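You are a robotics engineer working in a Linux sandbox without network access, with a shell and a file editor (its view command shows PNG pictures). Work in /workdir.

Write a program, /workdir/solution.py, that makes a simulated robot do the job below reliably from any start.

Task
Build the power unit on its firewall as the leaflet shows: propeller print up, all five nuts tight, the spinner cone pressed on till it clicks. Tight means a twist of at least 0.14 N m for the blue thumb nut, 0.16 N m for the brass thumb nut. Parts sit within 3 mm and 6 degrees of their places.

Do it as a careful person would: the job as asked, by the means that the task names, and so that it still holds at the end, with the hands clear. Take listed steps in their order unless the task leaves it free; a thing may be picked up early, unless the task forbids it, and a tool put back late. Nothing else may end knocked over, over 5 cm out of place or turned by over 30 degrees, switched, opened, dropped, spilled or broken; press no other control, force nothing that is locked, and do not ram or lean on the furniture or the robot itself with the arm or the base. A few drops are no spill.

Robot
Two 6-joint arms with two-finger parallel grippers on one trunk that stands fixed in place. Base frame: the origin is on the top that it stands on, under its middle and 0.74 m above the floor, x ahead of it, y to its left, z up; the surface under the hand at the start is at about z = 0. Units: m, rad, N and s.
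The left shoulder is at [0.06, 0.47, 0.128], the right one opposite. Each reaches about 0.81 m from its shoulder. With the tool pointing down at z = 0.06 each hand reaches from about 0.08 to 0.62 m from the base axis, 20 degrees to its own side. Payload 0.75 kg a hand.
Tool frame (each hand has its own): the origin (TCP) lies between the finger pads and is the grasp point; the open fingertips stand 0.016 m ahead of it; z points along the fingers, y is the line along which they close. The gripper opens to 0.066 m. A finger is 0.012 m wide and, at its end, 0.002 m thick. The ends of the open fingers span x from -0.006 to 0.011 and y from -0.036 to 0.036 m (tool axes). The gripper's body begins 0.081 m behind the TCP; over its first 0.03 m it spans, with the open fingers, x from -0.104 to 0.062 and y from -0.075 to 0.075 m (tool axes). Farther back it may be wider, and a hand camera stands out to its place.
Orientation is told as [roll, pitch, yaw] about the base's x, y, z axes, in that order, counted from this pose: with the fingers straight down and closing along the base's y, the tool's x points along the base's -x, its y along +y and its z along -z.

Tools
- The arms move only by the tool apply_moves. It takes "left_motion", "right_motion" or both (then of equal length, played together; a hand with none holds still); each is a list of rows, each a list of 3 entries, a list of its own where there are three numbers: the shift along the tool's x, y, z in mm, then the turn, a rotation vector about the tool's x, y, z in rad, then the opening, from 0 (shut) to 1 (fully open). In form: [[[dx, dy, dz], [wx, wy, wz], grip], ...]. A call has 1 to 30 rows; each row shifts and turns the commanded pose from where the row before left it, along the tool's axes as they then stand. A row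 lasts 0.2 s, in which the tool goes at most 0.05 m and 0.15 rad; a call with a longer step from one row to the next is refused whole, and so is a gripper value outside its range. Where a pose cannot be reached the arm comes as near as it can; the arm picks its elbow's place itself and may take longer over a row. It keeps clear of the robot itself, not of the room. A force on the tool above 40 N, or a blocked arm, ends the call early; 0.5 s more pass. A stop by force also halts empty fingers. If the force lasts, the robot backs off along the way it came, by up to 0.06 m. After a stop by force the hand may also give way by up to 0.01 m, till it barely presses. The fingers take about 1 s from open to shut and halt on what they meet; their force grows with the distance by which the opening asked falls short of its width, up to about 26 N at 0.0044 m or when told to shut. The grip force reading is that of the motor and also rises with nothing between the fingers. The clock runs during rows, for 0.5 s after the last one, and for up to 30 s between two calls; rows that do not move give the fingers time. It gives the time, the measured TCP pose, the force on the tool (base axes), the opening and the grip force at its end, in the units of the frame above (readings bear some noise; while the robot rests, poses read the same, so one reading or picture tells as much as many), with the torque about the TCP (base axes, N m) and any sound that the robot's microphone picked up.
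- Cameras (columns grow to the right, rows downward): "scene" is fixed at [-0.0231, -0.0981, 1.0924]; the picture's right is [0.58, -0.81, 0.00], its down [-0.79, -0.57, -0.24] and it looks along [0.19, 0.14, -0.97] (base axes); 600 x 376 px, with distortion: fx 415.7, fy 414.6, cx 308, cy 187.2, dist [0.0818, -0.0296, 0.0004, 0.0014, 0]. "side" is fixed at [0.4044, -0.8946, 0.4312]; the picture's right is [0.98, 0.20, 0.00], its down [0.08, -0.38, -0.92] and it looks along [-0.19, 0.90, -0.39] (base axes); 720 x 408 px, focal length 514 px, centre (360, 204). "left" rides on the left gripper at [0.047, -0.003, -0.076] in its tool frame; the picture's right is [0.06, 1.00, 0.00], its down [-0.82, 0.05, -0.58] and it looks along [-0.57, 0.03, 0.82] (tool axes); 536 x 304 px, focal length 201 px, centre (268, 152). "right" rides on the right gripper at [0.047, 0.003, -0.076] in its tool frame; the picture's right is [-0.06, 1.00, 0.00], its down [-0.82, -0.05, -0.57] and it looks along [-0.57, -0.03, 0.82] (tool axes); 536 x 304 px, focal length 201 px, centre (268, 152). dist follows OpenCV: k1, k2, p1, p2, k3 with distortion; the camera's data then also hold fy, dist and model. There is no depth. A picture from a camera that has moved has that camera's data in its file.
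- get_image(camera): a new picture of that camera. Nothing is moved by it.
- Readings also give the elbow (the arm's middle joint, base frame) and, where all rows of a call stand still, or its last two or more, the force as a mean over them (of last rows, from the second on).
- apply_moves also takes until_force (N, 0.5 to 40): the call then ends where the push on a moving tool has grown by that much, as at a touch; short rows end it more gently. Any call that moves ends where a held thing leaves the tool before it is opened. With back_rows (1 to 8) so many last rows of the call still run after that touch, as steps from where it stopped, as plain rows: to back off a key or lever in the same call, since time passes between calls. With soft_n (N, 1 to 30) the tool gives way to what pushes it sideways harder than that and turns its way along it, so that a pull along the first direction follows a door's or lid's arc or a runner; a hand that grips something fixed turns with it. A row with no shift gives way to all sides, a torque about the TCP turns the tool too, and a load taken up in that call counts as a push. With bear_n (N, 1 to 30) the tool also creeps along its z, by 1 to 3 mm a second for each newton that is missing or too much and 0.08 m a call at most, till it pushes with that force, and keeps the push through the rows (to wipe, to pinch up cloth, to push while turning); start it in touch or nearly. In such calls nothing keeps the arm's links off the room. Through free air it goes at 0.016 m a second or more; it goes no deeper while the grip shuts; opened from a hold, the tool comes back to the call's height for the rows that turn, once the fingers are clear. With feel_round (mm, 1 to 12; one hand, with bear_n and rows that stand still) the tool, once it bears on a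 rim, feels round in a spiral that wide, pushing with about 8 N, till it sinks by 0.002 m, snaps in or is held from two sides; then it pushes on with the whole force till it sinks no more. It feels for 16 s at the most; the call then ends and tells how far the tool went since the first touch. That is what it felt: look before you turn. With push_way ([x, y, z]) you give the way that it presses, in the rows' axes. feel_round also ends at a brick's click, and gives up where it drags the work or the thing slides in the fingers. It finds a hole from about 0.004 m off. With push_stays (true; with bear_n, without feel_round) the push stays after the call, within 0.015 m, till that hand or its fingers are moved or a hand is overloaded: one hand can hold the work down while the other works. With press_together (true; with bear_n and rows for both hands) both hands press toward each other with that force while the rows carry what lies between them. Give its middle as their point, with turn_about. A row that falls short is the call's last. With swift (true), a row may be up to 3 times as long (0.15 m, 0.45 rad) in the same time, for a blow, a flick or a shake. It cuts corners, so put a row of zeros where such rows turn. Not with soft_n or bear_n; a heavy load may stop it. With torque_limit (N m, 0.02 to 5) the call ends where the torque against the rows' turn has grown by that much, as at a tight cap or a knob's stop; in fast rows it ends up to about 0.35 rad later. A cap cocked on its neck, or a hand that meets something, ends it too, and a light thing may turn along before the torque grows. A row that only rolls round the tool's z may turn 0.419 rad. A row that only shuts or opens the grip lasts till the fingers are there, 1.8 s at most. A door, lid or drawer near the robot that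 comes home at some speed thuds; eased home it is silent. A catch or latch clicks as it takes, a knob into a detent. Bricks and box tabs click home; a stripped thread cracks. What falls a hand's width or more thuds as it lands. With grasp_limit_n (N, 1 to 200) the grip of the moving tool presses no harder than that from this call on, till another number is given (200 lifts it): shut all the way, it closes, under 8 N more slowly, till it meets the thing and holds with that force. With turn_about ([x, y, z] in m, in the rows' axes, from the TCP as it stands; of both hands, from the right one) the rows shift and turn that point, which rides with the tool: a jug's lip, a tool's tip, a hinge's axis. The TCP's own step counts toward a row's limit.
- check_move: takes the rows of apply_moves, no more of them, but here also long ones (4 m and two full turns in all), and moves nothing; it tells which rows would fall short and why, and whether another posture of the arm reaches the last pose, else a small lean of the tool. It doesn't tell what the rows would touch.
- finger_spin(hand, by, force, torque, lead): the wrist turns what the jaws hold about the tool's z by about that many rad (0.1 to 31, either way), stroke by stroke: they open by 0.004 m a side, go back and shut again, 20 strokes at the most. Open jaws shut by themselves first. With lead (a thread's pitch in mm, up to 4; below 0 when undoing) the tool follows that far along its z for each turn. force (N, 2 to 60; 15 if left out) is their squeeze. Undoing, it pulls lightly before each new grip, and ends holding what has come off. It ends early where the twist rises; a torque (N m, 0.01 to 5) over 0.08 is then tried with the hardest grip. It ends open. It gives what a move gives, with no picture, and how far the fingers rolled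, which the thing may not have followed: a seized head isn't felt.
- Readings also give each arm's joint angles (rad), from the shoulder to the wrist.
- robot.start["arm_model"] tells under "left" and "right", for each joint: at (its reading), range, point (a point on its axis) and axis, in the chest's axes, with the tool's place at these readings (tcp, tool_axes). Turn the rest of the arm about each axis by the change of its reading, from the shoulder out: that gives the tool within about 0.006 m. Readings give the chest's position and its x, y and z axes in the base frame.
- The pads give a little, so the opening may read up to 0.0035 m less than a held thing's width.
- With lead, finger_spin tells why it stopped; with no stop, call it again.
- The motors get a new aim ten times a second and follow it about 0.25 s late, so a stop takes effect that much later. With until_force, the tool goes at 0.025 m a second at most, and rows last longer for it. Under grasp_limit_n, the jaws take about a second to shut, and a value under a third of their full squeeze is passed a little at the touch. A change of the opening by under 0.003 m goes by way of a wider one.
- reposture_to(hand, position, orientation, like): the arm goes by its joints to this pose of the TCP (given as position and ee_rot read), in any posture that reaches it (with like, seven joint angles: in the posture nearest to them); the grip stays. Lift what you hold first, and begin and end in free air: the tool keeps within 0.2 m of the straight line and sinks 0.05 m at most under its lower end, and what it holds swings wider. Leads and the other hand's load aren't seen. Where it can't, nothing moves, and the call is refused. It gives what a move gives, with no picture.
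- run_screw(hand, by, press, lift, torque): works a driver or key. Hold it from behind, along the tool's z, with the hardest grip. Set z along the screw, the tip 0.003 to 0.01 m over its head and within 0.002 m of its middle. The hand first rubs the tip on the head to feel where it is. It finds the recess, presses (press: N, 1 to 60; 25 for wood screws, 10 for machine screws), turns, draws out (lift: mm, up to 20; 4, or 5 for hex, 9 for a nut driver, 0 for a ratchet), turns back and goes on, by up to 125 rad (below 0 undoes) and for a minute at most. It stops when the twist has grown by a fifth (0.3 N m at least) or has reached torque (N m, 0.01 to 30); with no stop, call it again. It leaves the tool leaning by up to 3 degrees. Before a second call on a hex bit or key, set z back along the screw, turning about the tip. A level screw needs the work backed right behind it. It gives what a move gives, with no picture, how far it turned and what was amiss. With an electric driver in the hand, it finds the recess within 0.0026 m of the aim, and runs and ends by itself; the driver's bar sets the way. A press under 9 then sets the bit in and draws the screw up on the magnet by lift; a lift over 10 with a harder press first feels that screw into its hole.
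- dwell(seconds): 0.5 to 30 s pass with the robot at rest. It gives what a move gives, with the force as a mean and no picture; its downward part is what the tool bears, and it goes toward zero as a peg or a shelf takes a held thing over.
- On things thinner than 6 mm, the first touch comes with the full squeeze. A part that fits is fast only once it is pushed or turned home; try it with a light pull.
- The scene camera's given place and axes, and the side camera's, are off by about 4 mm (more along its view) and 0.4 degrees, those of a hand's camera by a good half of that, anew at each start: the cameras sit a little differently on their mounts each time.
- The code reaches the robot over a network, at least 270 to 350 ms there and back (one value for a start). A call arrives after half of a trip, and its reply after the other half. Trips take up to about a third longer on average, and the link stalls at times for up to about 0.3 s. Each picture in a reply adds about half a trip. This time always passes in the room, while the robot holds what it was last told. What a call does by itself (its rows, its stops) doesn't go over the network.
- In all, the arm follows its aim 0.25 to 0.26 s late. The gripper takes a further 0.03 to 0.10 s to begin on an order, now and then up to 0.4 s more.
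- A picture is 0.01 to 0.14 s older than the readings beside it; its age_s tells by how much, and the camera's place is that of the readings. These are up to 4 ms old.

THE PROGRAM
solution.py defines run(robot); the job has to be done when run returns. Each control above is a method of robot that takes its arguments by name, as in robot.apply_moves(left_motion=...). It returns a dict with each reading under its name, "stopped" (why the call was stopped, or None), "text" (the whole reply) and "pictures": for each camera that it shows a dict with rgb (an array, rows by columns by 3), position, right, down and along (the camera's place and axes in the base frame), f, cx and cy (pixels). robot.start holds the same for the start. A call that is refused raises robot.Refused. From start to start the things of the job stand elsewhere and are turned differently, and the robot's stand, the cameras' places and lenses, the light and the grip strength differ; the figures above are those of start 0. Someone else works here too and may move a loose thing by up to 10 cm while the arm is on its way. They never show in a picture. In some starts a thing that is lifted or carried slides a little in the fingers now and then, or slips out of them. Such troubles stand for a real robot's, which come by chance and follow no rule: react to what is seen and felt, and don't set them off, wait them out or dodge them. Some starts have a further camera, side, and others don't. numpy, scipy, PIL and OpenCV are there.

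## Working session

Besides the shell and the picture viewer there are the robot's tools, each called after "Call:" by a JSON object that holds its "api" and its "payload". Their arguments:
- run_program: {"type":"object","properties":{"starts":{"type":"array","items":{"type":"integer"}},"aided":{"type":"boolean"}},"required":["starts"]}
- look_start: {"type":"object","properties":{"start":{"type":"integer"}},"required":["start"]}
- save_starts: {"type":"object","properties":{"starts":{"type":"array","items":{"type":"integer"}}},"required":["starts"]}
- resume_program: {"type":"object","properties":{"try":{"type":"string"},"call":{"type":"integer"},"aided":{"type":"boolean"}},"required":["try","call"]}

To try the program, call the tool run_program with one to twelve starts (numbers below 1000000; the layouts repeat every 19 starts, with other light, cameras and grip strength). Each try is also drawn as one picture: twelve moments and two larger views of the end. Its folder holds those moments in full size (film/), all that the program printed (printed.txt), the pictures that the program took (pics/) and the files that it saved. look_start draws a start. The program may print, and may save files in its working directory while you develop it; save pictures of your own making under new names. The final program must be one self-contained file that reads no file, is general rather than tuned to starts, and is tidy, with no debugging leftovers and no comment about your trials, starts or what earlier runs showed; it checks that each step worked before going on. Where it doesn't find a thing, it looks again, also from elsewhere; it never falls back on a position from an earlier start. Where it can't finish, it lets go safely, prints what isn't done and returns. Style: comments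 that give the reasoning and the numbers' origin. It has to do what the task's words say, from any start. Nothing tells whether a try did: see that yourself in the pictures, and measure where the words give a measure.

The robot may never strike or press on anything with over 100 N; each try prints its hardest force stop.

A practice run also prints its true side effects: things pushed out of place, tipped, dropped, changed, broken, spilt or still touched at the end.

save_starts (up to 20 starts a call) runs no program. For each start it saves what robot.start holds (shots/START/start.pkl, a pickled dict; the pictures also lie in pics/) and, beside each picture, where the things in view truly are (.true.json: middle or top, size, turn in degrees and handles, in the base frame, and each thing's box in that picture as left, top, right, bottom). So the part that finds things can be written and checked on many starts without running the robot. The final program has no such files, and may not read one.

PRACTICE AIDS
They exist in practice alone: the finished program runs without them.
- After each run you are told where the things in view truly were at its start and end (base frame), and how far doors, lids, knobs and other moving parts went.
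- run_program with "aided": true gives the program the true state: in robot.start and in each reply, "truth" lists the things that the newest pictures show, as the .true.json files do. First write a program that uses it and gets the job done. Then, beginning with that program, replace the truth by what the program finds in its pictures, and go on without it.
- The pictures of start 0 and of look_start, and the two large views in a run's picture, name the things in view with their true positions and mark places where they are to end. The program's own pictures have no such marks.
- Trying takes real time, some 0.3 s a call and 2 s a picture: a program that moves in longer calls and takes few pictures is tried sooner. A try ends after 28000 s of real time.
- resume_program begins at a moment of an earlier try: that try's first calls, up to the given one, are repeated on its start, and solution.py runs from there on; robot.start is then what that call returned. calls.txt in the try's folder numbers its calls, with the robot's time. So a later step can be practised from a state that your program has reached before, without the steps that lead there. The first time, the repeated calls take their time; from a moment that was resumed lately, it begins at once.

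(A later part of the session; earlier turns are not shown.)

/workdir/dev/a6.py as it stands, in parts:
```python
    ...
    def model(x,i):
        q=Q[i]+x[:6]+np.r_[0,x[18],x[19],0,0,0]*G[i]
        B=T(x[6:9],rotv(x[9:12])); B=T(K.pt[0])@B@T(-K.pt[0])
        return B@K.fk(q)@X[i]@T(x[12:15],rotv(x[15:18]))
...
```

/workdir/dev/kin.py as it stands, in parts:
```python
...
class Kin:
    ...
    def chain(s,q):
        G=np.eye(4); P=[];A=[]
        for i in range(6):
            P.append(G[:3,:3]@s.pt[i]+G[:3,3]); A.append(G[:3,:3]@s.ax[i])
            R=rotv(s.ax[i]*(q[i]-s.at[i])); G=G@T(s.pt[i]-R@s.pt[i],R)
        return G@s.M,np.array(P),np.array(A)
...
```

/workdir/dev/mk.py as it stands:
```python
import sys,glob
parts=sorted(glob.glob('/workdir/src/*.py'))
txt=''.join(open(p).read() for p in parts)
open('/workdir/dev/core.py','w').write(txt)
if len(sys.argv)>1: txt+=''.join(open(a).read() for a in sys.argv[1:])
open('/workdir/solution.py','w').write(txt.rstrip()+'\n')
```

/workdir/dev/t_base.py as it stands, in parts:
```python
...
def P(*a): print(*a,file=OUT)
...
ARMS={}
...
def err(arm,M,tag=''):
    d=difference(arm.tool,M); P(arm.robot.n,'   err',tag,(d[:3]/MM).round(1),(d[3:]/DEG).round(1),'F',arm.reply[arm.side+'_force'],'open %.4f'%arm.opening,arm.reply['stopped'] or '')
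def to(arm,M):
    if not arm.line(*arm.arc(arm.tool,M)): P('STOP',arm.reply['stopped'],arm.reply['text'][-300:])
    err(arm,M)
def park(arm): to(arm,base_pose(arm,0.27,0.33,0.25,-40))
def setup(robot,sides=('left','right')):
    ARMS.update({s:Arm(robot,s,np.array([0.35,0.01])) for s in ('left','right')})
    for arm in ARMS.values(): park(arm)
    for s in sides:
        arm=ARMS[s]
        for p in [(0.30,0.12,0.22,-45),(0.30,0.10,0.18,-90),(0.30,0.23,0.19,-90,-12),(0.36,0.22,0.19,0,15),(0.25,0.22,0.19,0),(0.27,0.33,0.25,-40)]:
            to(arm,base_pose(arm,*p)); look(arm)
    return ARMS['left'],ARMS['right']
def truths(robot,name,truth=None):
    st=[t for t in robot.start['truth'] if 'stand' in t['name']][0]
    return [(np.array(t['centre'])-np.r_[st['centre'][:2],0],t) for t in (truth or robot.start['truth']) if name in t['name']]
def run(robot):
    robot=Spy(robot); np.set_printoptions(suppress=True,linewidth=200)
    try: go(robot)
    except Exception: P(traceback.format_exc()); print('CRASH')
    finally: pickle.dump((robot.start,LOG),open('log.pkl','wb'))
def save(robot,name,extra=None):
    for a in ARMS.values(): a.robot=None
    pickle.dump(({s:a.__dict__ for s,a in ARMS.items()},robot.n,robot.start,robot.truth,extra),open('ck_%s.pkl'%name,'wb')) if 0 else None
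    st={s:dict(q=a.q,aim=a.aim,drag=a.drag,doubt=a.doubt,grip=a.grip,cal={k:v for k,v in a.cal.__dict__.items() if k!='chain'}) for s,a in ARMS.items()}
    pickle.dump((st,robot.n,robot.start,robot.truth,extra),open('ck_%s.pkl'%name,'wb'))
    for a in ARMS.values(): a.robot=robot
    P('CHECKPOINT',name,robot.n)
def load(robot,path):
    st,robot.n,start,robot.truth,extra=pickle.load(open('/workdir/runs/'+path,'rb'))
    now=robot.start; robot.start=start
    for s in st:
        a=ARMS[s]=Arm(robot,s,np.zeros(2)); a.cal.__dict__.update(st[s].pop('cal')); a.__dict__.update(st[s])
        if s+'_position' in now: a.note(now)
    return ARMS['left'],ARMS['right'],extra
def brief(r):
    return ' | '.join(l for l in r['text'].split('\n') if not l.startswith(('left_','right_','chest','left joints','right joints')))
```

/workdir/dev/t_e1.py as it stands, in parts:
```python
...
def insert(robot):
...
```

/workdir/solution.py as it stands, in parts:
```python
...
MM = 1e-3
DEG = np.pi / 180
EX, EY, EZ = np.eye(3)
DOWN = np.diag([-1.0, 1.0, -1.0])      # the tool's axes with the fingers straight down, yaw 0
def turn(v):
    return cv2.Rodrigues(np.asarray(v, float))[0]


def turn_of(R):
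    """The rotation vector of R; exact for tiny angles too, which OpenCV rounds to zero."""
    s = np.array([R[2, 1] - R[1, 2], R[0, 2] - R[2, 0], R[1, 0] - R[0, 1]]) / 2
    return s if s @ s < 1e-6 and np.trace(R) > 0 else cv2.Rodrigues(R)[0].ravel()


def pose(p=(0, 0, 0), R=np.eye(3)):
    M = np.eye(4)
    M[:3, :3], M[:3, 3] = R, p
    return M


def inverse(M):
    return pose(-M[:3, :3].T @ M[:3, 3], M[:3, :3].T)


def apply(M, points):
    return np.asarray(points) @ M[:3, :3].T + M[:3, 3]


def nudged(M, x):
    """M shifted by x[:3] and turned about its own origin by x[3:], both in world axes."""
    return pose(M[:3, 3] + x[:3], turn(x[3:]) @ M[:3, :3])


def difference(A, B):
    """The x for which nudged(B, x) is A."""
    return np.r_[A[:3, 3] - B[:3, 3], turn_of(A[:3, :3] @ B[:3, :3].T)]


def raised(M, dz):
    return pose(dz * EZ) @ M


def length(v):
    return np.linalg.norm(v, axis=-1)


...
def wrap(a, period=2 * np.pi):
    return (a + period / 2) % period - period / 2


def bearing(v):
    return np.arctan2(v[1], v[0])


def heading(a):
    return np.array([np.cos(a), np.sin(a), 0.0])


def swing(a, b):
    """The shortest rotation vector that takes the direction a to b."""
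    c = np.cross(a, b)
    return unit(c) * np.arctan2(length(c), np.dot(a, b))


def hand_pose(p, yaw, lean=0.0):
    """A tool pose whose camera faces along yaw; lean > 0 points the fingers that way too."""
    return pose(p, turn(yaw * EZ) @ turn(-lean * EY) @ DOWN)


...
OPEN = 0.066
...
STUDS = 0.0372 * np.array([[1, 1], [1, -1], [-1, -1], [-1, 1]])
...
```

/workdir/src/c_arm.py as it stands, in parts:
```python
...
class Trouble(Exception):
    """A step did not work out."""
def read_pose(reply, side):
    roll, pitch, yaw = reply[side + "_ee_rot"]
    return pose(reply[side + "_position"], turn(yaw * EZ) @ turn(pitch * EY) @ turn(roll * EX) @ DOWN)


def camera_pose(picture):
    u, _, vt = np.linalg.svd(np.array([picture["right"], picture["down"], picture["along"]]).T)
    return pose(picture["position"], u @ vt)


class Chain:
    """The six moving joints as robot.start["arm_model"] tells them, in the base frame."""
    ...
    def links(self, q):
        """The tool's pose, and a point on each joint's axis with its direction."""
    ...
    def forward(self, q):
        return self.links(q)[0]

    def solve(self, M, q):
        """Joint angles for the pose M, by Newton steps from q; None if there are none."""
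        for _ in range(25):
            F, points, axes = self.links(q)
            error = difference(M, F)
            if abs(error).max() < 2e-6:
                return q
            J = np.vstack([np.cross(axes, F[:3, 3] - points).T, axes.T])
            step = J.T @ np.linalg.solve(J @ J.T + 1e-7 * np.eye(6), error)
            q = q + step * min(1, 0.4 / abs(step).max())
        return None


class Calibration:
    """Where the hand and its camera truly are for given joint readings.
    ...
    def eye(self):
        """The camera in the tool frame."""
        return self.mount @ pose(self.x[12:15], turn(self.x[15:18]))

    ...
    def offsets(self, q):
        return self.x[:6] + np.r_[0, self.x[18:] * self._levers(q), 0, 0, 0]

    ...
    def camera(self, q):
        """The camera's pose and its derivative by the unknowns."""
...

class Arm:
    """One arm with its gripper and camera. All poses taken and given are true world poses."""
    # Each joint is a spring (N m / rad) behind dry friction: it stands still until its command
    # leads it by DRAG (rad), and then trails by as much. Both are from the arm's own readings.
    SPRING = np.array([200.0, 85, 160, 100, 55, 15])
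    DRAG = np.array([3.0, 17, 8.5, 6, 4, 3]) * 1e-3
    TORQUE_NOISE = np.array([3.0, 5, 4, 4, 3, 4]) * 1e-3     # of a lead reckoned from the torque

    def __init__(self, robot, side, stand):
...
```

```bash
cd /workdir && python3 - <<'EOF'
s=open('src/c_arm.py').read()
i=s.index('class Arm:')
s=s[:i]
s=s.replace('''    def solve(self, M, q):
        """Joint angles for the pose M, by Newton steps from q; None if there are none."""
        for _ in range(25):
            F, points, axes = self.links(q)
            error = difference(M, F)
            if abs(error).max() < 2e-6:
                return q
            J = np.vstack([np.cross(axes, F[:3, 3] - points).T, axes.T])
''','''    def jacobian(self, q):
        """The tool's pose, and its shift and turn per radian of each joint."""
        F, points, axes = self.links(q)
        return F, np.vstack([np.cross(axes, F[:3, 3] - points).T, axes.T])

    def solve(self, M, q):
        """Joint angles for the pose M, by Newton steps from q; None if there are none."""
        for _ in range(25):
            F, J = self.jacobian(q)
            error = difference(M, F)
            if abs(error).max() < 2e-6:
                return q
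''').replace('_levers','levers').replace('''    def levers(self, q):
''','''    def levers(self, q):
        """How far the wrist stands out from the shoulder and from the elbow."""
''')
s+='''class Servo:
    """Keeps track of the robot's commanded pose, which it never tells, and of the joints' friction.

    Each joint is a spring behind dry friction: it stands still while its command leads it by less
    than a certain band, and trails at the band's edge once it moves. A Kalman filter estimates the
    command (shift, turn), the 7 mrad steps in which its orientation takes effect, the share by which
    the shoulder's and the elbow's friction exceed their usual value, and the load at the wrist.
    """
    SPRING = np.array([200.0, 85, 160, 100, 55, 15])              # N m / rad
    DRAG = np.array([1.0, 6.4, 7, 0.6, 3.5, 1.5]) * 1e-3          # rad, half the band
    DRAG_PER_METRE = 0.027                                        # the shoulder's grows with its lever
    TORQUE_NOISE = np.array([1.3, 3.5, 2.5, 0.6, 1.3, 2]) * 1e-3  # rad, of a lead reckoned from the torque
    DRAG_NOISE = np.array([0.7, 2, 1.5, 0.7, 1, 1.5]) * 1e-3

    def __init__(self, cal, q):
        self.cal, self.chain = cal, cal.chain
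        self.x = np.r_[np.zeros(11), 1.1]         # the robot's own gravity model is about 1.1 N short
        self.cov = np.diag(np.r_[np.zeros(9), 0.15, 0.15, 0.3] ** 2)
        self.reset(q)

    def _doubt(self, which, spread):
        self.cov[which, :], self.cov[:, which] = 0, 0
        self.cov[which, which] = np.diag(spread) ** 2

    def reset(self, q):
        """After a stop or one of the robot's own routines the command is about the measured pose."""
        self.command, self.x[6:9] = self.chain.forward(q), 0
        self._doubt(slice(0, 9), np.repeat([0.006, 0.015, 0.0023], 3))

    def add_load(self, newtons):
        self.x[11] += newtons
        self.cov[11, 11] += (0.15 * newtons) ** 2

    def aim(self, q):
        """The joints' commands, for an arm near q."""
        aim = self.chain.solve(nudged(self.command, np.r_[0, 0, 0, self.x[6:9]]), q)
        return q if aim is None else aim

    def band(self, q):
        """The middle and the half width of each joint's band, and the middle's change per newton."""
        levers = np.r_[0, self.cal.levers(q), 0, 0, 0]
        half = (self.DRAG + np.r_[0, self.DRAG_PER_METRE * levers[1], 0, 0, 0, 0]) * (1 + np.r_[0, self.x[9:11], 0, 0, 0])
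        return -self.x[11] * levers / self.SPRING, half, -levers / self.SPRING

    def commanded(self, B):
        """Rows are relative, so an error in the command's turn grows into a shift along the way."""
        step = difference(B, self.command)
        F = np.eye(12)
        F[:3, 3:6] = np.cross(np.eye(3), step[:3]).T
        self.cov = F @ self.cov @ F.T + np.diag(np.r_[[0.1 * MM] * 3, [2e-4] * 3, 0, 0, 0, 0.01, 0.01, 0.02] ** 2)
        if length(step[3:]) > 1e-6:
            self.x[6:9] = 0
            self._doubt(slice(6, 9), [0.0023] * 3)
        self.command = B

    def observe(self, q, force, torque, moved):
        """Learns from the motors' torque, and from the lag of joints that have just moved freely.
        The force reading stems from the first three joints (as a force at the wrist), the torque
        reading from the other three."""
        _, points, axes = self.chain.links(q)
        by_torque = -np.r_[(axes[:3] * np.cross(points[4] - points[:3], force)).sum(1), axes[3:] @ torque] / self.SPRING
        lead, (middle, half, per_newton) = self.aim(q) - q, self.band(q)
        K = np.linalg.pinv(self.chain.jacobian(q + lead)[1], 1e-3)
        H = np.c_[K, K[:, 3:], np.zeros((6, 3))]
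        G = H.copy()
        G[1, 9], G[2, 10], G[:, 11] = -moved[1] * half[1], -moved[2] * half[2], -per_newton
        used = np.r_[np.ones(6), moved] != 0
        H, error = np.vstack([H, G])[used], np.r_[by_torque - lead, middle + moved * half - lead][used]
        noise = np.r_[self.TORQUE_NOISE, self.DRAG_NOISE][used] ** 2
        noise *= np.maximum(1, error ** 2 / (np.diag(H @ self.cov @ H.T) + noise) / 6)    # distrust outliers
        gain = self.cov @ H.T @ np.linalg.inv(H @ self.cov @ H.T + np.diag(noise))
        self.x += gain @ error
        self.cov -= gain @ H @ self.cov
        self.command, self.x[:6] = nudged(self.command, self.x[:6]), 0


class Arm:
    """One arm with its gripper and camera. All poses taken and given are true world poses."""

    def __init__(self, robot, side, stand):
        self.robot, self.side = robot, side
        self.chain = Chain(robot.start, side)
        mount = inverse(read_pose(robot.start, side)) @ camera_pose(robot.start["pictures"][side])
        self.cal = Calibration(self.chain, mount, stand)
        self.grip = 1.0
        self.note(robot.start)
        self.servo = Servo(self.cal, self.q)

    def note(self, reply):
        """Takes in a reply's readings. The pose reads finer than the joint angles do."""
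        q = np.array(reply[self.side + "_joint angles"])[Chain.MOVING]
        fine = self.chain.solve(read_pose(reply, self.side), q)
        self.q = q if fine is None or abs(fine - q).max() > 0.03 else fine
        self.opening, self.reply = reply[self.side + "_opening"], reply
        self.force = np.array(reply.get(self.side + "_mean force", reply[self.side + "_force"]))
        self.torque = np.array(reply[self.side + "_torque"])

    @property
    def tool(self):
        return self.cal.tool(self.q)

    @property
    def shoulder(self):
        return apply(self.cal.foot(), self.chain.points[1])

    def joints(self, M, q=None):
        """Joint readings for the true pose M with the elbow up, or None if it is out of reach."""
        if q is None:
            out = bearing(M[:3, 3] - 0.2 * M[:3, 2] - self.shoulder)
            sign = self.chain.axes[0, 2]
            q = np.array([sign * out, 0.2, 1.5, 0, 1.4, wrap(yaw_of(M) - out) * -sign])
        q = self.cal.joints(M, q)
        if q is None:
            return None
        # The elbow is straight at 0.2 rad; the robot refuses to go under about 0.25.
        fits = (q > self.chain.low + 0.04).all() and (q < self.chain.high - 0.04).all() and q[2] > 0.36
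        return q if fits else None

    def send(self, commands, moved=None, **options):
        """Plays commanded poses, a row each or more where a step is too long for one. False if the
        call was stopped. moved(q) tells which way each joint is known to have run freely."""
        rows, A = [], self.servo.command
        for B in commands:
            shift, spin = B[:3, 3] - A[:3, 3], turn_of(A[:3, :3].T @ B[:3, :3])
            rolls = length(shift) + length(spin[:2]) < 1e-8
            n = int(max(length(shift) / 0.049, length(spin) / (0.415 if rolls else 0.148))) + 1
            for i in range(n):
                row = np.r_[shift @ A[:3, :3] @ turn(spin * i / n) / MM, spin] / n
                rows.append([row[:3].round(5).tolist(), row[3:].round(8).tolist(), self.grip])
            A = B
        for i in range(0, len(rows), 30):
            self.note(self.robot.apply_moves(**{self.side + "_motion": rows[i:i + 30]}, **options))
            stopped = self.reply["stopped"] or "out of reach" in self.reply["text"]
            if stopped or "bear_n" in options:
                self.servo.reset(self.q)
                self.servo.observe(self.q, self.force, self.torque, np.zeros(6))
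                return not stopped
        self.servo.commanded(A)
        self.servo.observe(self.q, self.force, self.torque, moved(self.q) if moved else np.zeros(6))
        return True

    def follow(self, path, free=True, **options):
        """Runs along joint angles, one for each row, leading every moving joint by its friction."""
        start, at, lead, commands = self.q, self.q.copy(), self.servo.aim(self.q) - self.q, []
        way = np.zeros(6)
        for q in path:
            middle, half, _ = self.servo.band(q)
            moving = abs(q - at) > 0.0007
            way, at = np.where(moving, np.sign(q - at), way), np.where(moving, q, at)
            lead = np.where(moving, middle + way * half, np.clip(lead, middle - half, middle + half))
            commands.append(self.chain.forward(q + np.where(way == 0, (lead + middle) / 2, lead)))
        tail = np.array([start] + list(path))[-5:]
        way *= free * ((tail[-1] - tail[0]) * way > 0.004)
        return self.send(commands + commands[-1:], lambda q: way * ((q - start) * way > 0.003), **options)

    def path_to(self, poses, speed=1.0):
        """Joint angles along straight legs through the poses, easing into the last one."""
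        knots = [self.tool] + list(poses)
        legs = [difference(B, A) for A, B in zip(knots, knots[1:])]
        ends = np.cumsum([0] + [max(length(d[:3]) / 0.04, length(d[3:]) / 0.135, 1e-6) for d in legs])
        left, stations, step = ends[-1], [], 0.05
        while left > 1e-9:
            stations.insert(0, left)
            left -= min(step, speed, max(left / 2, 0.25))
            step *= 2.2
        path, q = [], self.q
        for s in stations:
            i = min(np.searchsorted(ends, s), len(legs)) - 1
            q = self.joints(nudged(knots[i], legs[i] * (s - ends[i]) / (ends[i + 1] - ends[i])), q)
            if q is None:
                raise Trouble(f"the {self.side} arm can't follow a path")
            path.append(q)
        return path

    def line(self, *poses, speed=1.0, free=True, **options):
        return self.follow(self.path_to(poses, speed), free, **options)

    def glide(self, point, target, step=0.004, free=True):
        """Brings a point of the tool frame to a place close by. The commanded orientation stays, so
        that its coarse steps don't upset the joints; the shift is found with the friction model."""
        T, J = self.chain.jacobian(self.q + self.cal.offsets(self.q))
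        foot = self.cal.foot()
        moves = J[:3] + np.cross(J[3:].T, T[:3, :3] @ point).T
        want = apply(inverse(foot), target) - apply(T, point)
        aim, (middle, half, _) = self.servo.aim(self.q), self.servo.band(self.q)
        K = np.linalg.pinv(self.chain.jacobian(aim)[1], 1e-3)[:, :3]
        shift, start = np.zeros(3), self.q
        for _ in range(80):
            lead = aim + K @ shift - start - middle
            dq = np.clip(0, lead - half, lead + half)
            shift += 0.7 * (want - moves @ dq)
        n = int(length(want) / step) + 1
        commands = [pose(shift * min(i + 1, n) / n) @ self.servo.command for i in range(n + 1)]
        return self.send(commands, lambda q: free * np.sign(dq) * ((q - start) * np.sign(dq) > 0.003))

    def arc(self, A, B):
        """Poses from A to B that swing round the shoulder and keep the wrist's roll in range."""
        def polar(M):
            d = M[:3, 3] - self.shoulder
            out, yaw = bearing(d), yaw_of(M)
            return np.r_[length(d[:2]), out, M[2, 3], wrap(yaw - out), turn(-out * EZ) @ swing(-EZ, M[:3, 2])]
        a, b = polar(A), polar(B)
        poses = []
        for t in np.linspace(0, 1, 3 + int(3 * abs(b - a).max()))[1:]:
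            radius, out, z, yaw, *tilt = a + t * (b - a)
            p = np.r_[(self.shoulder + radius * heading(out))[:2], z]
            poses.append(pose(p, turn(turn(out * EZ) @ tilt) @ turn((out + yaw) * EZ) @ DOWN))
        return poses

    def set_grip(self, width, **options):
        """Opens the fingers to a width (0 shuts them) and waits for them; the arm stays."""
        self.grip = float(min(width / OPEN, 1))
        return self.send([self.servo.command], **options)

    def roll(self, angle, rows=1, **options):
        """Turns the last joint alone; a positive angle is clockwise seen from behind the hand."""
        return self.send([self.servo.command @ pose(R=turn(angle * (i + 1) / rows * EZ)) for i in range(rows)], **options)

    def rest_at(self, M):
        """Commands the middle of every joint's band at the pose M, so that the arm creeps nowhere."""
        q = self.joints(M, self.q)
        q = self.q if q is None else q
        return self.send([self.chain.forward(q + self.servo.band(q)[0])])


def yaw_of(M):
    """A tool pose's yaw, once its fingers are swung back to straight down."""
    return bearing(turn(swing(M[:3, 2], -EZ)) @ -M[:3, 0])


'''
open('src/c_arm.py','w').write(s)
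s=open('dev/t_base.py').read()
s=s.replace("st={s:dict(q=a.q,aim=a.aim,drag=a.drag,doubt=a.doubt,grip=a.grip,cal=","st={s:dict(q=a.q,grip=a.grip,servo={k:v for k,v in a.servo.__dict__.items() if k not in('chain','cal')},cal=")
s=s.replace("a.cal.__dict__.update(st[s].pop('cal'));","a.cal.__dict__.update(st[s].pop('cal')); a.servo.__dict__.update(st[s].pop('servo'));")
s=s.replace("'open %.4f'%arm.opening,arm.reply['stopped'] or '')","'open %.4f'%arm.opening,arm.servo.x[9:].round(2),arm.reply['stopped'] or '')")
open('dev/t_base.py','w').write(s)
EOF
cat > dev/t_e5.py <<'EOF'
def grip_pose(tip,yaw,lean=0,x=0.002):
    return hand_pose(tip,yaw,lean)@pose([-x,0,-0.016])
def now(robot,name,p):
    c=truths(robot,name,robot.truth)
    return min(c,key=lambda c:length(c[0][:2]-p[:2])) if c else None
def tell(robot,name,p):
    c=now(robot,name,np.r_[p[:2],0]); P('      ',name,c and (c[0].round(4),c[1]['yaw'],c[1]['tilt'],c[1]['foot_top_z']))
def need(arm,p,el=0.6):
    for lean in range(0,50):
        q=arm.joints(grip_pose(p,bearing(p-arm.shoulder),lean*DEG))
        if q is not None and q[2]>el: return lean*DEG
def perr(arm,point,target,tag):
    P(arm.robot.n,'   perr',tag,((apply(arm.tool,point)-target)*1e3).round(1),'tilt',(swing(arm.want[:3,2],arm.tool[:3,2])[:2]/DEG).round(1),'F',arm.force,arm.reply['stopped'] or '')
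def pick(arm,name,p,t,tipz,width,yaw=None,lean=0,x=0.002,load=0):
    robot=arm.robot
    for k in range(3):
        y=bearing(p-arm.shoulder) if yaw is None else yaw(t)
        foot=t['foot_top_z'][0]; top=t['foot_top_z'][1]
        G=grip_pose([*p[:2],foot+tipz],y,lean,x); arm.lean=lean; arm.want=G
        up=raised(G,top+0.02-foot-tipz)
        if k==0:
            to(arm,raised(up,max(0.02,0.18-up[2,3]) if arm.joints(raised(up,max(0,0.18-up[2,3]))) is not None else 0.02)); arm.set_grip(width)
        arm.line(up); err(arm,up,'up'); look(arm,'pre '+name)
        n=now(robot,name,p) or (p,t)
        moved=length(n[0]-p)>0.002; p,t=n
        if not moved: break
    tip=np.array([x,0,0.016]); goal=apply(G,tip)
    arm.glide(tip,goal+0.006*EZ,0.008); perr(arm,tip,goal+0.006*EZ,'g1'); arm.glide(tip,goal); perr(arm,tip,goal,'g2')
    arm.set_grip(0); err(arm,G,'shut'); arm.servo.add_load(load)
    H=inverse(arm.tool)@pose([*p[:2],foot],turn(t['yaw']*DEG*EZ)); P('held',name,H[:3,3]*1e3,'force',arm.reply[arm.side+'_grasp_force'])
    H[1,3]=0 if lean==0 else H[1,3]
    arm.line(raised(G,0.03),raised(G,0.17-foot) if arm.joints(raised(G,0.17-foot)) is not None else raised(G,0.1-foot)); look(arm,'lift '+name)
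    return H
def onto(arm,name,H,xy,top,seat,yaw=None,release=0.03,load=0):
    robot=arm.robot
    if yaw is None: yaw=bearing(np.r_[xy,0]-arm.shoulder)
    def at(z):
        M=hand_pose([0,0,0],yaw,arm.lean); M[:3,3]=np.r_[xy,z]-M[:3,:3]@H[:3,3]; return M
    to(arm,at(top+0.026)); look(arm,'over '+name); arm.want=at(0); pt=H[:3,3]
    arm.line(at(top+0.012)); err(arm,at(top+0.012),'z12')
    for z in (0.007,0.003):
        g=np.r_[xy,min(top+z,apply(arm.tool,pt)[2]-0.001)]; arm.glide(pt,g); perr(arm,pt,g,'z%.3f'%z)
    look(arm,'near '+name)
    if seat is None: return at
    for z in ([top-0.008,seat] if seat<top-0.009 else [seat]):
        g=np.r_[xy,z]; arm.glide(pt,g,free=False); perr(arm,pt,g,'z%.3f'%z)
        if apply(arm.tool,pt)[2]-z>0.004:
            look(arm,'stuck '+name)
            arm.send([arm.servo.command]*3,bear_n=3,feel_round=3); P(brief(arm.reply)); perr(arm,pt,g,'felt')
    look(arm,'in '+name)
    if release:
        arm.rest_at(arm.tool); arm.set_grip(release); arm.servo.add_load(-load); arm.line(raised(arm.tool,top+0.04-arm.tool[2,3])); look(arm,'after '+name)
        tell(robot,name,xy)
    return at
def twist(arm): return float(arm.torque@read_pose(arm.reply,arm.side)[:3,2])
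def screw(arm,name,xy,z,pitch,width):
    robot=arm.robot; tip=np.array([0,0,0.016])
    def say(tag): P(robot.n,'   ',tag,'tip',((apply(arm.tool,tip)-np.r_[xy,0])*1e3).round(1),'want z %.1f'%(z*1e3),'roll %.2f'%arm.q[5],'tw %.3f'%twist(arm),'F',arm.force,'open',arm.opening,brief(arm.reply))
    def hold():
        arm.rest_at(hand_pose([*xy,z+0.016],yaw_of(arm.tool)))
    say('start'); look(arm,'screw'); tell(robot,name,xy)
    for k in range(14):
        q0=arm.q[5]; done=not arm.roll(arm.q[5]+2.8,torque_limit=0.12); z-=(q0-arm.q[5])/2/np.pi*pitch; say('turn'); 
        if k%2==0 or done: look(arm,'screw'); tell(robot,name,xy)
        if done: break
        hold(); arm.set_grip(width); arm.roll(arm.q[5]-2.8,torque_limit=0.2); say('back'); arm.set_grip(0)
    hold(); arm.set_grip(width); arm.roll(arm.q[5]-0.9); arm.set_grip(0); say('regrip')
    for k in range(8):
        arm.roll(0.06 if k<5 else 0.15,3); say('tighten')
    look(arm,'screw'); tell(robot,name,xy)
    arm.roll(-0.03); hold(); arm.set_grip(width+0.004); arm.line(raised(arm.tool,0.16-arm.tool[2,3]) if z<0.1 else raised(arm.tool,0.035)); look(arm,'screwed'); tell(robot,name,xy)
CUR=[None]
def choose(p,arm=None):
    arm=arm or min(ARMS.values(),key=lambda a:length((p-a.shoulder)[:2]))
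    if CUR[0] and arm is not CUR[0]: CUR[0].line(raised(CUR[0].tool,0.01)); park(CUR[0])
    CUR[0]=arm; return arm
def free_yaw(robot,arm,p,r):
    c=np.array([-0.0198,0]); obs=[q[:2] for n in('spacer','nut','cone','electric') for q,t in truths(robot,n) if length(q[:2]-p[:2])>0.003]+[c+[-0.09,y] for y in(.12,.18,.24,.3)]
    out=bearing(p-arm.shoulder)
    return max(out+np.arange(-90,91,10)*DEG,key=lambda y:min(0.025,min(length(o-p[:2]-s*r*heading(y+np.pi/2)[:2]) for o in obs for s in(1,-1)))-0.001*abs(y-out))
def stage1(robot,L,R):
    free=list(STUDS)
    for p,t in sorted(truths(robot,'spacer'),key=lambda c:-c[0][1]):
        arm=choose(p); xy=free.pop(int(np.argmax([s[1]*(1 if arm is L else -1) for s in free])))
        H=pick(arm,'spacer',p,t,0.011,0.03,lambda t:free_yaw(robot,arm,p,0.017),lean=need(arm,np.r_[xy,0.13])); onto(arm,'spacer',H,xy,0.075,0.035)
    p,t=truths(robot,'electric')[0]; arm=choose(p)
    want=bearing(-arm.shoulder); out=bearing(p-arm.shoulder)
    H=pick(arm,'electric',p,t,0.022,0.062,lambda t:out+wrap(t['yaw']*DEG-out,np.pi/2),load=2.3)
    rel=bearing((hand_pose([0,0,0],0)@H)[:3,0])
    onto(arm,'electric',H,np.zeros(2),0.075,0.059,yaw=want+wrap(-rel-want,np.pi/2),release=0.06,load=2.3)
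    arm.line(raised(arm.tool,0.06)); look(arm,'motor'); save(robot,'motor')
def stage2(robot,L,R):
    for (p,t),xy in zip(sorted(truths(robot,'blue'),key=lambda c:-c[0][1]),STUDS[[3,0]]):
        arm=choose(p,L); H=pick(arm,'blue',p,t,0.004,0.036,lambda t:free_yaw(robot,arm,p,0.02),x=0)
        at=onto(arm,'blue',H,xy,0.075,0.067,release=0)
        screw(arm,'blue',xy,0.072,0.0008,0.025)
    save(robot,'nuts')
def stage3(robot,L,R):
    for name,tipz,w,seat,rel,yaw in [('backplate',-0.003,0.066,0.105,0.06,None),('wooden',0.002,0.04,0.107,0.035,1),('washer',-0.003,0.04,0.121,0.035,None)]:
        p,t=truths(robot,name)[0]; arm=choose(p,R); out=bearing(p-arm.shoulder)
        H=pick(arm,name,p,t,tipz,w,(lambda t:out+wrap(t['yaw']*DEG-out,np.pi)) if yaw else None,lean=0 if yaw else need(arm,np.array([0,0,0.165])),x=0.003)
        onto(arm,name,H,np.zeros(2),0.137,seat,yaw=np.pi/2 if yaw else None,release=rel)
    save(robot,'washer')
    p,t=truths(robot,'brass')[0]; H=pick(R,'brass',p,t,0.004,0.04,x=0)
    onto(R,'brass',H,np.zeros(2),0.137,0.127,release=0); save(robot,'brass0',H)
    screw(R,'brass',np.zeros(2),apply(R.tool,[0,0,0.016])[2],0.00125,0.03)
    save(robot,'brass')
def go(robot):
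    L,R=setup(robot)
    stage1(robot,L,R); stage2(robot,L,R); stage3(robot,L,R)
EOF
python3 dev/mk.py dev/t_base.py dev/t_e5.py && python3 -c "import solution"
cat > dev/fake.py <<'EOF'
"""Dry run without pictures: a play-model arm, to catch plain errors and reach problems."""
import sys,pickle,json,glob,numpy as np
sys.path.insert(0,'/workdir')
import solution as S
class Fake:
    Refused=type('Refused',(Exception,),{})
    def __init__(s,n):
        s.start=pickle.load(open(f'/workdir/shots/{n}/start.pkl','rb')); s.t=0
        s.start['truth']=json.load(open(glob.glob(f'/workdir/shots/{n}/pics/*scene*.true.json')[0]))['things']
        s.ch={k:S.Chain(s.start,k) for k in('left','right')}; s.q={k:np.array(s.start[k+'_joint angles'])[S.Chain.MOVING] for k in s.ch}
        s.M={k:s.ch[k].forward(s.q[k]) for k in s.ch}; s.g={k:.066 for k in s.ch}
    def apply_moves(s,**k):
        text=''
        for side,ch in s.ch.items():
            for d,w,g in k.get(side+'_motion',[]):
                assert np.linalg.norm(d)<=50 and (np.linalg.norm(w)<=0.15 or (not any(d) and not any(w[:2]) and abs(w[2])<0.419)),(d,w)
                s.M[side]=s.M[side]@S.pose(np.array(d)*1e-3,S.turn(w)); c=ch.solve(s.M[side],s.q[side]); s.g[side]=g*.066; s.t+=.2
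                if c is None or c[2]<0.25: text='out of reach'; print('REACH'); continue
                r=np.linalg.norm((ch.links(c)[1][5]-ch.points[1])[:2]); h=np.array([1,6.4+27*r,7,.6,3.5,1.5])*1e-3; m=np.array([0,-13*r,-2,0,0,0])*1e-3
                s.q[side]=np.clip(s.q[side],c-m-h,c-m+h); s.c=c
        o=dict(stopped=None,text=text,t=s.t); s.t+=.85
        for side,ch in s.ch.items():
            q=s.q[side]; F,pts,ax=ch.links(q); R=F[:3,:3]@S.DOWN.T; c=ch.solve(s.M[side],q); tq=-((q if c is None else c)-q)*S.Servo.SPRING
            o.update({side+'_position':F[:3,3],side+'_ee_rot':[np.arctan2(R[2,1],R[2,2]),-np.arcsin(R[2,0]),np.arctan2(R[1,0],R[0,0])],side+'_joint angles':np.insert(q,2,0),side+'_opening':s.g[side],side+'_grasp_force':0,
              side+'_force':np.linalg.solve(np.cross(ax[:3],pts[4]-pts[:3]),tq[:3]).round(1).tolist(),side+'_torque':np.linalg.solve(ax[3:],tq[3:]).round(2).tolist()})
        return o
if __name__=='__main__':
    f=Fake(int(sys.argv[1])); c=[t['centre'] for t in f.start['truth'] if 'stand' in t['name']][0]
    def look(arm,tag=''): arm.cal.x[6:8]=-np.array(c[:2])
    S.look=look; S.save=lambda *a:None; S.pickle=type('p',(),{'dump':lambda *a:None}); S.run(f); print('time',f.t)
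EOF
mkdir -p /tmp/f && cd /tmp/f && python3 /workdir/dev/fake.py 3 | grep -v ' turn \| back \|tighten' | tail -50 | cut -c1-170
```

```text
93    perr z0.007 [0.2 0.3 1.5] tilt [ 0.4 -0.2] F [0.6 1.8 2.6] 
94    perr z0.003 [0.2 0.3 1.6] tilt [ 0.4 -0.2] F [0.5 1.7 2.6] 
95    perr z0.067 [0.2 0.3 2.2] tilt [ 0.5 -0.3] F [0.2 1.2 2.6] 
96    perr z0.059 [0.2 0.4 2.2] tilt [ 0.5 -0.3] F [0.2 1.1 2.6] 
       electric (array([-0.15 ,  0.003,  0.051]), 11.0, 0, [0.012, 0.09])
102    err  [-0.  -0.1 -0.4] [-0.1  0.1  0. ] F [5.2, 4.4, 3.1] open 0.0600 [0.01 0.02 0.8 ] 
103    err  [-0. -0.  0.] [-0. -0. -0.] F [4.8, -4.3, 1.8] open 0.0300 [-0.01 -0.01  1.07] 
105    err up [-0.1  0.  -0.1] [-0.  0.  0.] F [-0.6, -0.1, 3.6] open 0.0360 [-0.01 -0.01  1.07] 
106    perr g1 [-0.1  0.  -0.1] tilt [-0.  0.] F [-0.7 -0.7  3.7] 
107    perr g2 [-0.1  0.1 -0.1] tilt [-0.  0.] F [-0.6 -0.7  3.7] 
108    err shut [-0.1  0.1 -0.1] [-0.  0.  0.] F [-0.6, -0.7, 3.7] open 0.0000 [-0.01 -0.02  1.07] 
held blue [-0.11690249  0.01455834 19.93212856] force 0
110    err  [-0.  -0.   0.1] [-0.  0.  0.] F [-6.0, 12.5, -3.1] open 0.0000 [-0.01 -0.02  1.07] 
111    err z12 [-0.  -0.1  0.1] [-0.  0.  0.] F [0.5, -0.6, 2.6] open 0.0000 [-0.01 -0.01  1.07] 
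112    perr z0.007 [ 0.  -0.   0.1] tilt [-0.  0.] F [ 0.  -0.9  2.6] 
113    perr z0.003 [ 0. -0.  0.] tilt [-0.  0.] F [ 0.  -0.9  2.6] 
114    perr z0.067 [ 0. -0.  0.] tilt [-0.  0.] F [ 0.  -0.9  2.5] 
114     start tip [-0.   0.1 71. ] want z 72.0 roll -0.00 tw -0.020 F [ 0.  -0.9  2.5] open 0.0 
       blue (array([0.029, 0.134, 0.018]), -73.0, 0, [0.012, 0.024])
       blue (array([0.029, 0.134, 0.018]), -73.0, 0, [0.012, 0.024])
       blue (array([0.029, 0.134, 0.018]), -73.0, 0, [0.012, 0.024])
       blue (array([0.029, 0.134, 0.018]), -73.0, 0, [0.012, 0.024])
       blue (array([0.029, 0.134, 0.018]), -73.0, 0, [0.012, 0.024])
       blue (array([0.029, 0.134, 0.018]), -73.0, 0, [0.012, 0.024])
       blue (array([0.029, 0.134, 0.018]), -73.0, 0, [0.012, 0.024])
       blue (array([0.029, 0.134, 0.018]), -73.0, 0, [0.012, 0.024])
188     regrip tip [-0.1  0.6 70.6] want z 72.8 roll -5.38 tw -0.020 F [-0.5  1.1 -1.4] open 0.0 
       blue (array([0.029, 0.134, 0.018]), -73.0, 0, [0.012, 0.024])
Traceback (most recent call last):
  File "/workdir/solution.py", line 697, in run
    try: go(robot)
         ~~^^^^^^^
  File "/workdir/solution.py", line 825, in go
    stage1(robot,L,R); stage2(robot,L,R); stage3(robot,L,R)
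                       ~~~~~~^^^^^^^^^^^
  File "/workdir/solution.py", line 811, in stage2
    screw(arm,'blue',xy,0.072,0.0008,0.025)
    ~~~~~^^^^^^^^^^^^^^^^^^^^^^^^^^^^^^^^^^
  File "/workdir/solution.py", line 786, in screw
    arm.roll(-0.03); hold(); arm.set_grip(width+0.004); arm.line(raised(arm.tool,0.16-arm.tool[2,3]) if z<0.1 else raised(arm.tool,0.035)); look(arm,'screwed'); tell(robo
                                                        ~~~~~~~~^^^^^^^^^^^^^^^^^^^^^^^^^^^^^^^^^^^^^^^^^^^^^^^^^^^^^^^^^^^^^^^^^^^^^^^^^^
  File "/workdir/solution.py", line 410, in line
    return self.follow(self.path_to(poses, speed), free, **options)
                       ~~~~~~~~~~~~^^^^^^^^^^^^^^
  File "/workdir/solution.py", line 405, in path_to
    raise Trouble(f"the {self.side} arm can't follow a path")
solution.Trouble: the left arm can't follow a path

CRASH
time 346.14999999999657
```

```bash
cd /workdir && python3 - <<'EOF'
s=open('src/c_arm.py').read()
s=s.replace('''    def roll(self, angle, rows=1, **options):
        """Turns the last joint alone; a positive angle is clockwise seen from behind the hand."""
''','''    def roll(self, angle, step=0.41, **options):
        """Turns the last joint alone; a positive angle is clockwise seen from behind the hand."""
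        rows = int(abs(angle) / step) + 1
''')
open('src/c_arm.py','w').write(s)
s=open('dev/t_e5.py').read()
s=s.replace("arm.roll(0.06 if k<5 else 0.15,3)","arm.roll(0.06 if k<5 else 0.15,0.03)")
open('dev/t_e5.py','w').write(s)
EOF
python3 dev/mk.py dev/t_base.py dev/t_e5.py; cd /tmp/f; for s in 3 8; do python3 /workdir/dev/fake.py $s | grep -v ' turn \| back \|tighten' | tail -5 | cut -c1-170; done
```

```text
Still running in the background as job /tmp/bash_jobs.1000/68b21bccf70e (pid 2532).
```

```bash
cat /tmp/bash_jobs.1000/68b21bccf70e/stdout; ps aux | grep fake | head -3; kill -- -$(cat /tmp/bash_jobs.1000/68b21bccf70e/pid); cd /tmp/f; timeout 30 python3 -X faulthandler -u /workdir/dev/fake.py 3 > o.txt 2>&1; grep -v ' turn \| back \|tighten' o.txt | tail -5 | cut -c1-200; free -m
```

```text
agent     2561  0.0  0.0   4320  2700 ?        S    20:15   0:00 grep fake
       brass (array([-0.065, -0.259,  0.018]), 96.0, 0, [0.012, 0.024])
       brass (array([-0.065, -0.259,  0.018]), 96.0, 0, [0.012, 0.024])
       brass (array([-0.065, -0.259,  0.018]), 96.0, 0, [0.012, 0.024])
       brass (array([-0.065, -0.259,  0.018]), 96.0, 0, [0.012, 0.024])
       brass (array([-0.065, -0.259,  0.018]), 96.0, 0, [0.012, 0.024])
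               total        used        free      shared  buff/cache   available
Mem:            3984         326        3680          13         196        3658
Swap:              0           0           0
```

```bash
cd /tmp/f; sed -i 's/^import sys,pickle,json,glob,numpy as np/import sys,pickle,json,glob,numpy as np,faulthandler; faulthandler.dump_traceback_later(40,exit=True)/' /workdir/dev/fake.py; timeout 60 python3 -u /workdir/dev/fake.py 3 > o.txt 2>&1; tail -22 o.txt | cut -c1-200; grep -n -m3 -B3 REACH o.txt | cut -c1-200
```

```text
362     turn tip [ -0.   -0.1 130.9] want z 131.5 roll 2.79 tw -0.020 F [10.  17.8  4. ] open 0.0 
       brass (array([-0.065, -0.259,  0.018]), 96.0, 0, [0.012, 0.024])
365     back tip [ -0.   -0.1 130.9] want z 131.5 roll 2.79 tw 0.020 F [-2.6 -4.7 -3.2] open 0.03 
367     turn tip [ -0.1  -0.4 130.9] want z 132.6 roll 8.38 tw -0.020 F [-2.8 -4.9 -3.3] open 0.0 
370     back tip [ -0.   -0.4 130.9] want z 132.6 roll 13.95 tw -0.020 F [-0.7 -1.  -1.5] open 0.03 
373     turn tip [ -0.1  -0.5 130.9] want z 135.9 roll 30.71 tw -0.020 F [-2.3 -4.1 -2.8] open 0.0 
       brass (array([-0.065, -0.259,  0.018]), 96.0, 0, [0.012, 0.024])
378     back tip [ -0.1  -0.4 130.9] want z 135.9 roll 58.61 tw -0.020 F [2.4 4.1 0.6] open 0.03 
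384     turn tip [ -0.1  -0.4 130.9] want z 148.1 roll 120.03 tw -0.020 F [ 0.7  1.5 -0.5] open 0.0 
396     back tip [ -0.1  -0.6 130.9] want z 148.1 roll 237.26 tw -0.020 F [-0.1 -0.6 -1.3] open 0.03 
417     turn tip [ -0.   -0.5 130.9] want z 195.9 roll 477.31 tw -0.020 F [-0.7 -1.3 -1.6] open 0.0 
       brass (array([-0.065, -0.259,  0.018]), 96.0, 0, [0.012, 0.024])
458     back tip [ -0.   -0.6 130.9] want z 195.9 roll 951.82 tw -0.020 F [2.4 4.  0.6] open 0.03 
537     turn tip [  0.   -0.6 130.9] want z 385.8 roll 1906.44 tw -0.020 F [2.6 4.3 0.7] open 0.0 
694     back tip [  0.1  -0.6 130.9] want z 385.8 roll 3810.08 tw -0.020 F [ 0.   0.1 -1. ] open 0.03 
1005     turn tip [  0.1  -0.5 130.9] want z 1144.4 roll 7622.97 tw -0.020 F [-0.7 -1.1 -1.6] open 0.0 
       brass (array([-0.065, -0.259,  0.018]), 96.0, 0, [0.012, 0.024])
1627     back tip [  0.1  -0.5 130.9] want z 1144.4 roll 15243.13 tw -0.020 F [-1.5 -2.7 -2.2] open 0.03 
Timeout (0:00:40)!
Thread 0x00007fdccb6a4780 (most recent call first):
  <invalid frame>
```

```bash
cd /workdir && python3 - <<'EOF'
s=open('src/c_arm.py').read()
s=s.replace('''    @property
    def shoulder(self):''','''    @property
    def rolled(self):
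        """The last joint's angle, counted about the tool's z."""
        return self.q[5] * np.sign(self.chain.axes[5] @ self.chain.tool[:3, 2])

    @property
    def shoulder(self):''')
open('src/c_arm.py','w').write(s)
s=open('dev/t_e5.py').read()
s=s.replace("%arm.q[5]","%arm.rolled").replace("q0=arm.q[5]; done=not arm.roll(arm.q[5]+2.8,torque_limit=0.12); z-=(q0-arm.q[5])","q0=arm.rolled; done=not arm.roll(2.8-arm.rolled,torque_limit=0.12); z-=(arm.rolled-q0)").replace("arm.roll(arm.q[5]-2.8,","arm.roll(-2.8-arm.rolled,").replace("arm.roll(arm.q[5]-0.9)","arm.roll(-0.9-arm.rolled)")
open('dev/t_e5.py','w').write(s)
EOF
python3 dev/mk.py dev/t_base.py dev/t_e5.py; cd /tmp/f; for s in 3 8; do timeout 60 python3 /workdir/dev/fake.py $s 2>&1 | grep -v ' turn \| back \|tighten' | tail -4 | cut -c1-170; done
```

```text
435     regrip tip [  0.4   0.6 116.7] want z 115.9 roll -0.90 tw -0.020 F [3.5 5.9 1.4] open 0.0 
       brass (array([-0.065, -0.259,  0.018]), 96.0, 0, [0.012, 0.024])
       brass (array([-0.065, -0.259,  0.018]), 96.0, 0, [0.012, 0.024])
time 896.550000000044
430     regrip tip [  0.3   0.7 116.7] want z 116.0 roll -0.90 tw -0.020 F [3.7 6.5 1.6] open 0.0 
       brass (array([ 0.014, -0.236,  0.018]), 99.0, 0, [0.012, 0.024])
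       brass (array([ 0.014, -0.236,  0.018]), 99.0, 0, [0.012, 0.024])
time 887.7000000000429
```

Call:
{"api": "run_program", "payload": {"starts": [3,8], "aided": true}}

```text
start 3: the program ran to its end; ended at 963 s after 502 calls; force stops 0; side effects: none; picture: runs/010_start3/film.png
truly, at the start (base frame, m): motor spacer middle [0.146, 0.159, 0.025], turned -66.0 degrees; motor spacer middle [0.297, 0.387, 0.025], turned -163.0 degrees; motor spacer middle [0.167, 0.265, 0.025], turned 176.0 degrees; motor spacer middle [0.428, 0.323, 0.025], turned -157.0 degrees; electric motor middle [0.177, -0.007, 0.051], turned 11.0 degrees; spinner backplate middle [0.217, -0.16, 0.024], turned -90.0 degrees; wooden propeller middle [0.397, -0.27, 0.028], turned -84.0 degrees; propeller washer middle [0.217, -0.245, 0.024], turned -90.0 degrees; blue thumb nut middle [0.356, 0.124, 0.018], turned -73.0 degrees; blue thumb nut middle [0.274, 0.184, 0.018], turned 8.0 degrees; blue thumb nut middle [0.232, 0.357, 0.018], turned -74.0 degrees; blue thumb nut middle [0.467, 0.175, 0.018], turned -70.0 degrees; brass thumb nut middle [0.262, -0.269, 0.018], turned 96.0 degrees; spinner cone middle [0.217, -0.426, 0.04], turned -127.0 degrees; firewall stand middle [0.327, -0.01, 0.044], turned -90.0 degrees; power unit project board middle [0.307, -0.01, 0.014], turned -90.0 degrees
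truly, at the end (base frame, m): motor spacer middle [0.289, -0.047, 0.047], turned -55.0 degrees; motor spacer middle [0.364, 0.028, 0.047], turned 127.0 degrees; motor spacer middle [0.369, -0.061, 0.04], turned -171.0 degrees; motor spacer middle [0.289, 0.028, 0.047], turned 170.0 degrees; electric motor middle [0.337, -0.001, 0.074], turned 28.0 degrees; spinner backplate middle [0.218, -0.161, 0.024], turned -95.0 degrees; wooden propeller middle [0.336, 0.0, 0.085], turned -82.0 degrees; propeller washer middle [0.195, -0.23, 0.023], turned -103.0 degrees; blue thumb nut middle [0.356, 0.124, 0.018], turned -73.0 degrees; blue thumb nut middle [0.363, 0.028, 0.069], turned 6.0 degrees; blue thumb nut middle [0.289, 0.027, 0.069], turned -60.0 degrees; blue thumb nut middle [0.467, 0.175, 0.018], turned -70.0 degrees; brass thumb nut middle [0.307, -0.026, 0.04], turned -33.0 degrees; spinner cone middle [0.217, -0.426, 0.04], turned -128.0 degrees; firewall stand middle [0.326, -0.009, 0.044], turned -89.0 degrees; power unit project board middle [0.307, -0.01, 0.014], turned -90.0 degrees

start 8: the program ran to its end; ended at 817 s after 450 calls; force stops 0; side effects: none; picture: runs/010_start8/film.png
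truly, at the start (base frame, m): motor spacer middle [0.201, 0.383, 0.025], turned 170.0 degrees; motor spacer middle [0.148, 0.279, 0.025], turned -151.0 degrees; motor spacer middle [0.206, 0.277, 0.025], turned 85.0 degrees; motor spacer middle [0.2, 0.008, 0.025], turned 157.0 degrees; electric motor middle [0.411, 0.201, 0.051], turned -74.0 degrees; spinner backplate middle [0.217, -0.16, 0.024], turned -90.0 degrees; wooden propeller middle [0.397, -0.27, 0.028], turned -84.0 degrees; propeller washer middle [0.217, -0.245, 0.024], turned -90.0 degrees; blue thumb nut middle [0.411, 0.396, 0.018], turned -55.0 degrees; blue thumb nut middle [0.272, 0.358, 0.018], turned -152.0 degrees; blue thumb nut middle [0.193, 0.103, 0.018], turned 91.0 degrees; blue thumb nut middle [0.282, 0.204, 0.018], turned -101.0 degrees; brass thumb nut middle [0.341, -0.246, 0.018], turned 99.0 degrees; spinner cone middle [0.193, -0.432, 0.04], turned -13.0 degrees; firewall stand middle [0.327, -0.01, 0.044], turned -90.0 degrees; power unit project board middle [0.307, -0.01, 0.014], turned -90.0 degrees
truly, at the end (base frame, m): motor spacer middle [0.365, 0.028, 0.046], turned 145.0 degrees; motor spacer middle [0.29, 0.028, 0.046], turned -147.0 degrees; motor spacer middle [0.364, -0.045, 0.046], turned 157.0 degrees; motor spacer middle [0.291, -0.046, 0.046], turned 167.0 degrees; electric motor middle [0.327, -0.009, 0.098], turned -90.0 degrees; spinner backplate middle [0.327, -0.009, 0.105], turned -92.0 degrees; wooden propeller middle [0.327, -0.009, 0.112], turned -88.0 degrees; propeller washer middle [0.327, -0.009, 0.119], turned -86.0 degrees; blue thumb nut middle [0.29, 0.028, 0.069], turned -134.0 degrees; blue thumb nut middle [0.364, 0.028, 0.069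], turned 150.0 degrees; blue thumb nut middle [0.193, 0.103, 0.018], turned 90.0 degrees; blue thumb nut middle [0.282, 0.204, 0.018], turned -101.0 degrees; brass thumb nut middle [0.327, -0.009, 0.127], turned 118.0 degrees; spinner cone middle [0.193, -0.432, 0.04], turned -13.0 degrees; firewall stand middle [0.327, -0.009, 0.044], turned -90.0 degrees; power unit project board middle [0.307, -0.01, 0.014], turned -90.0 degrees
```

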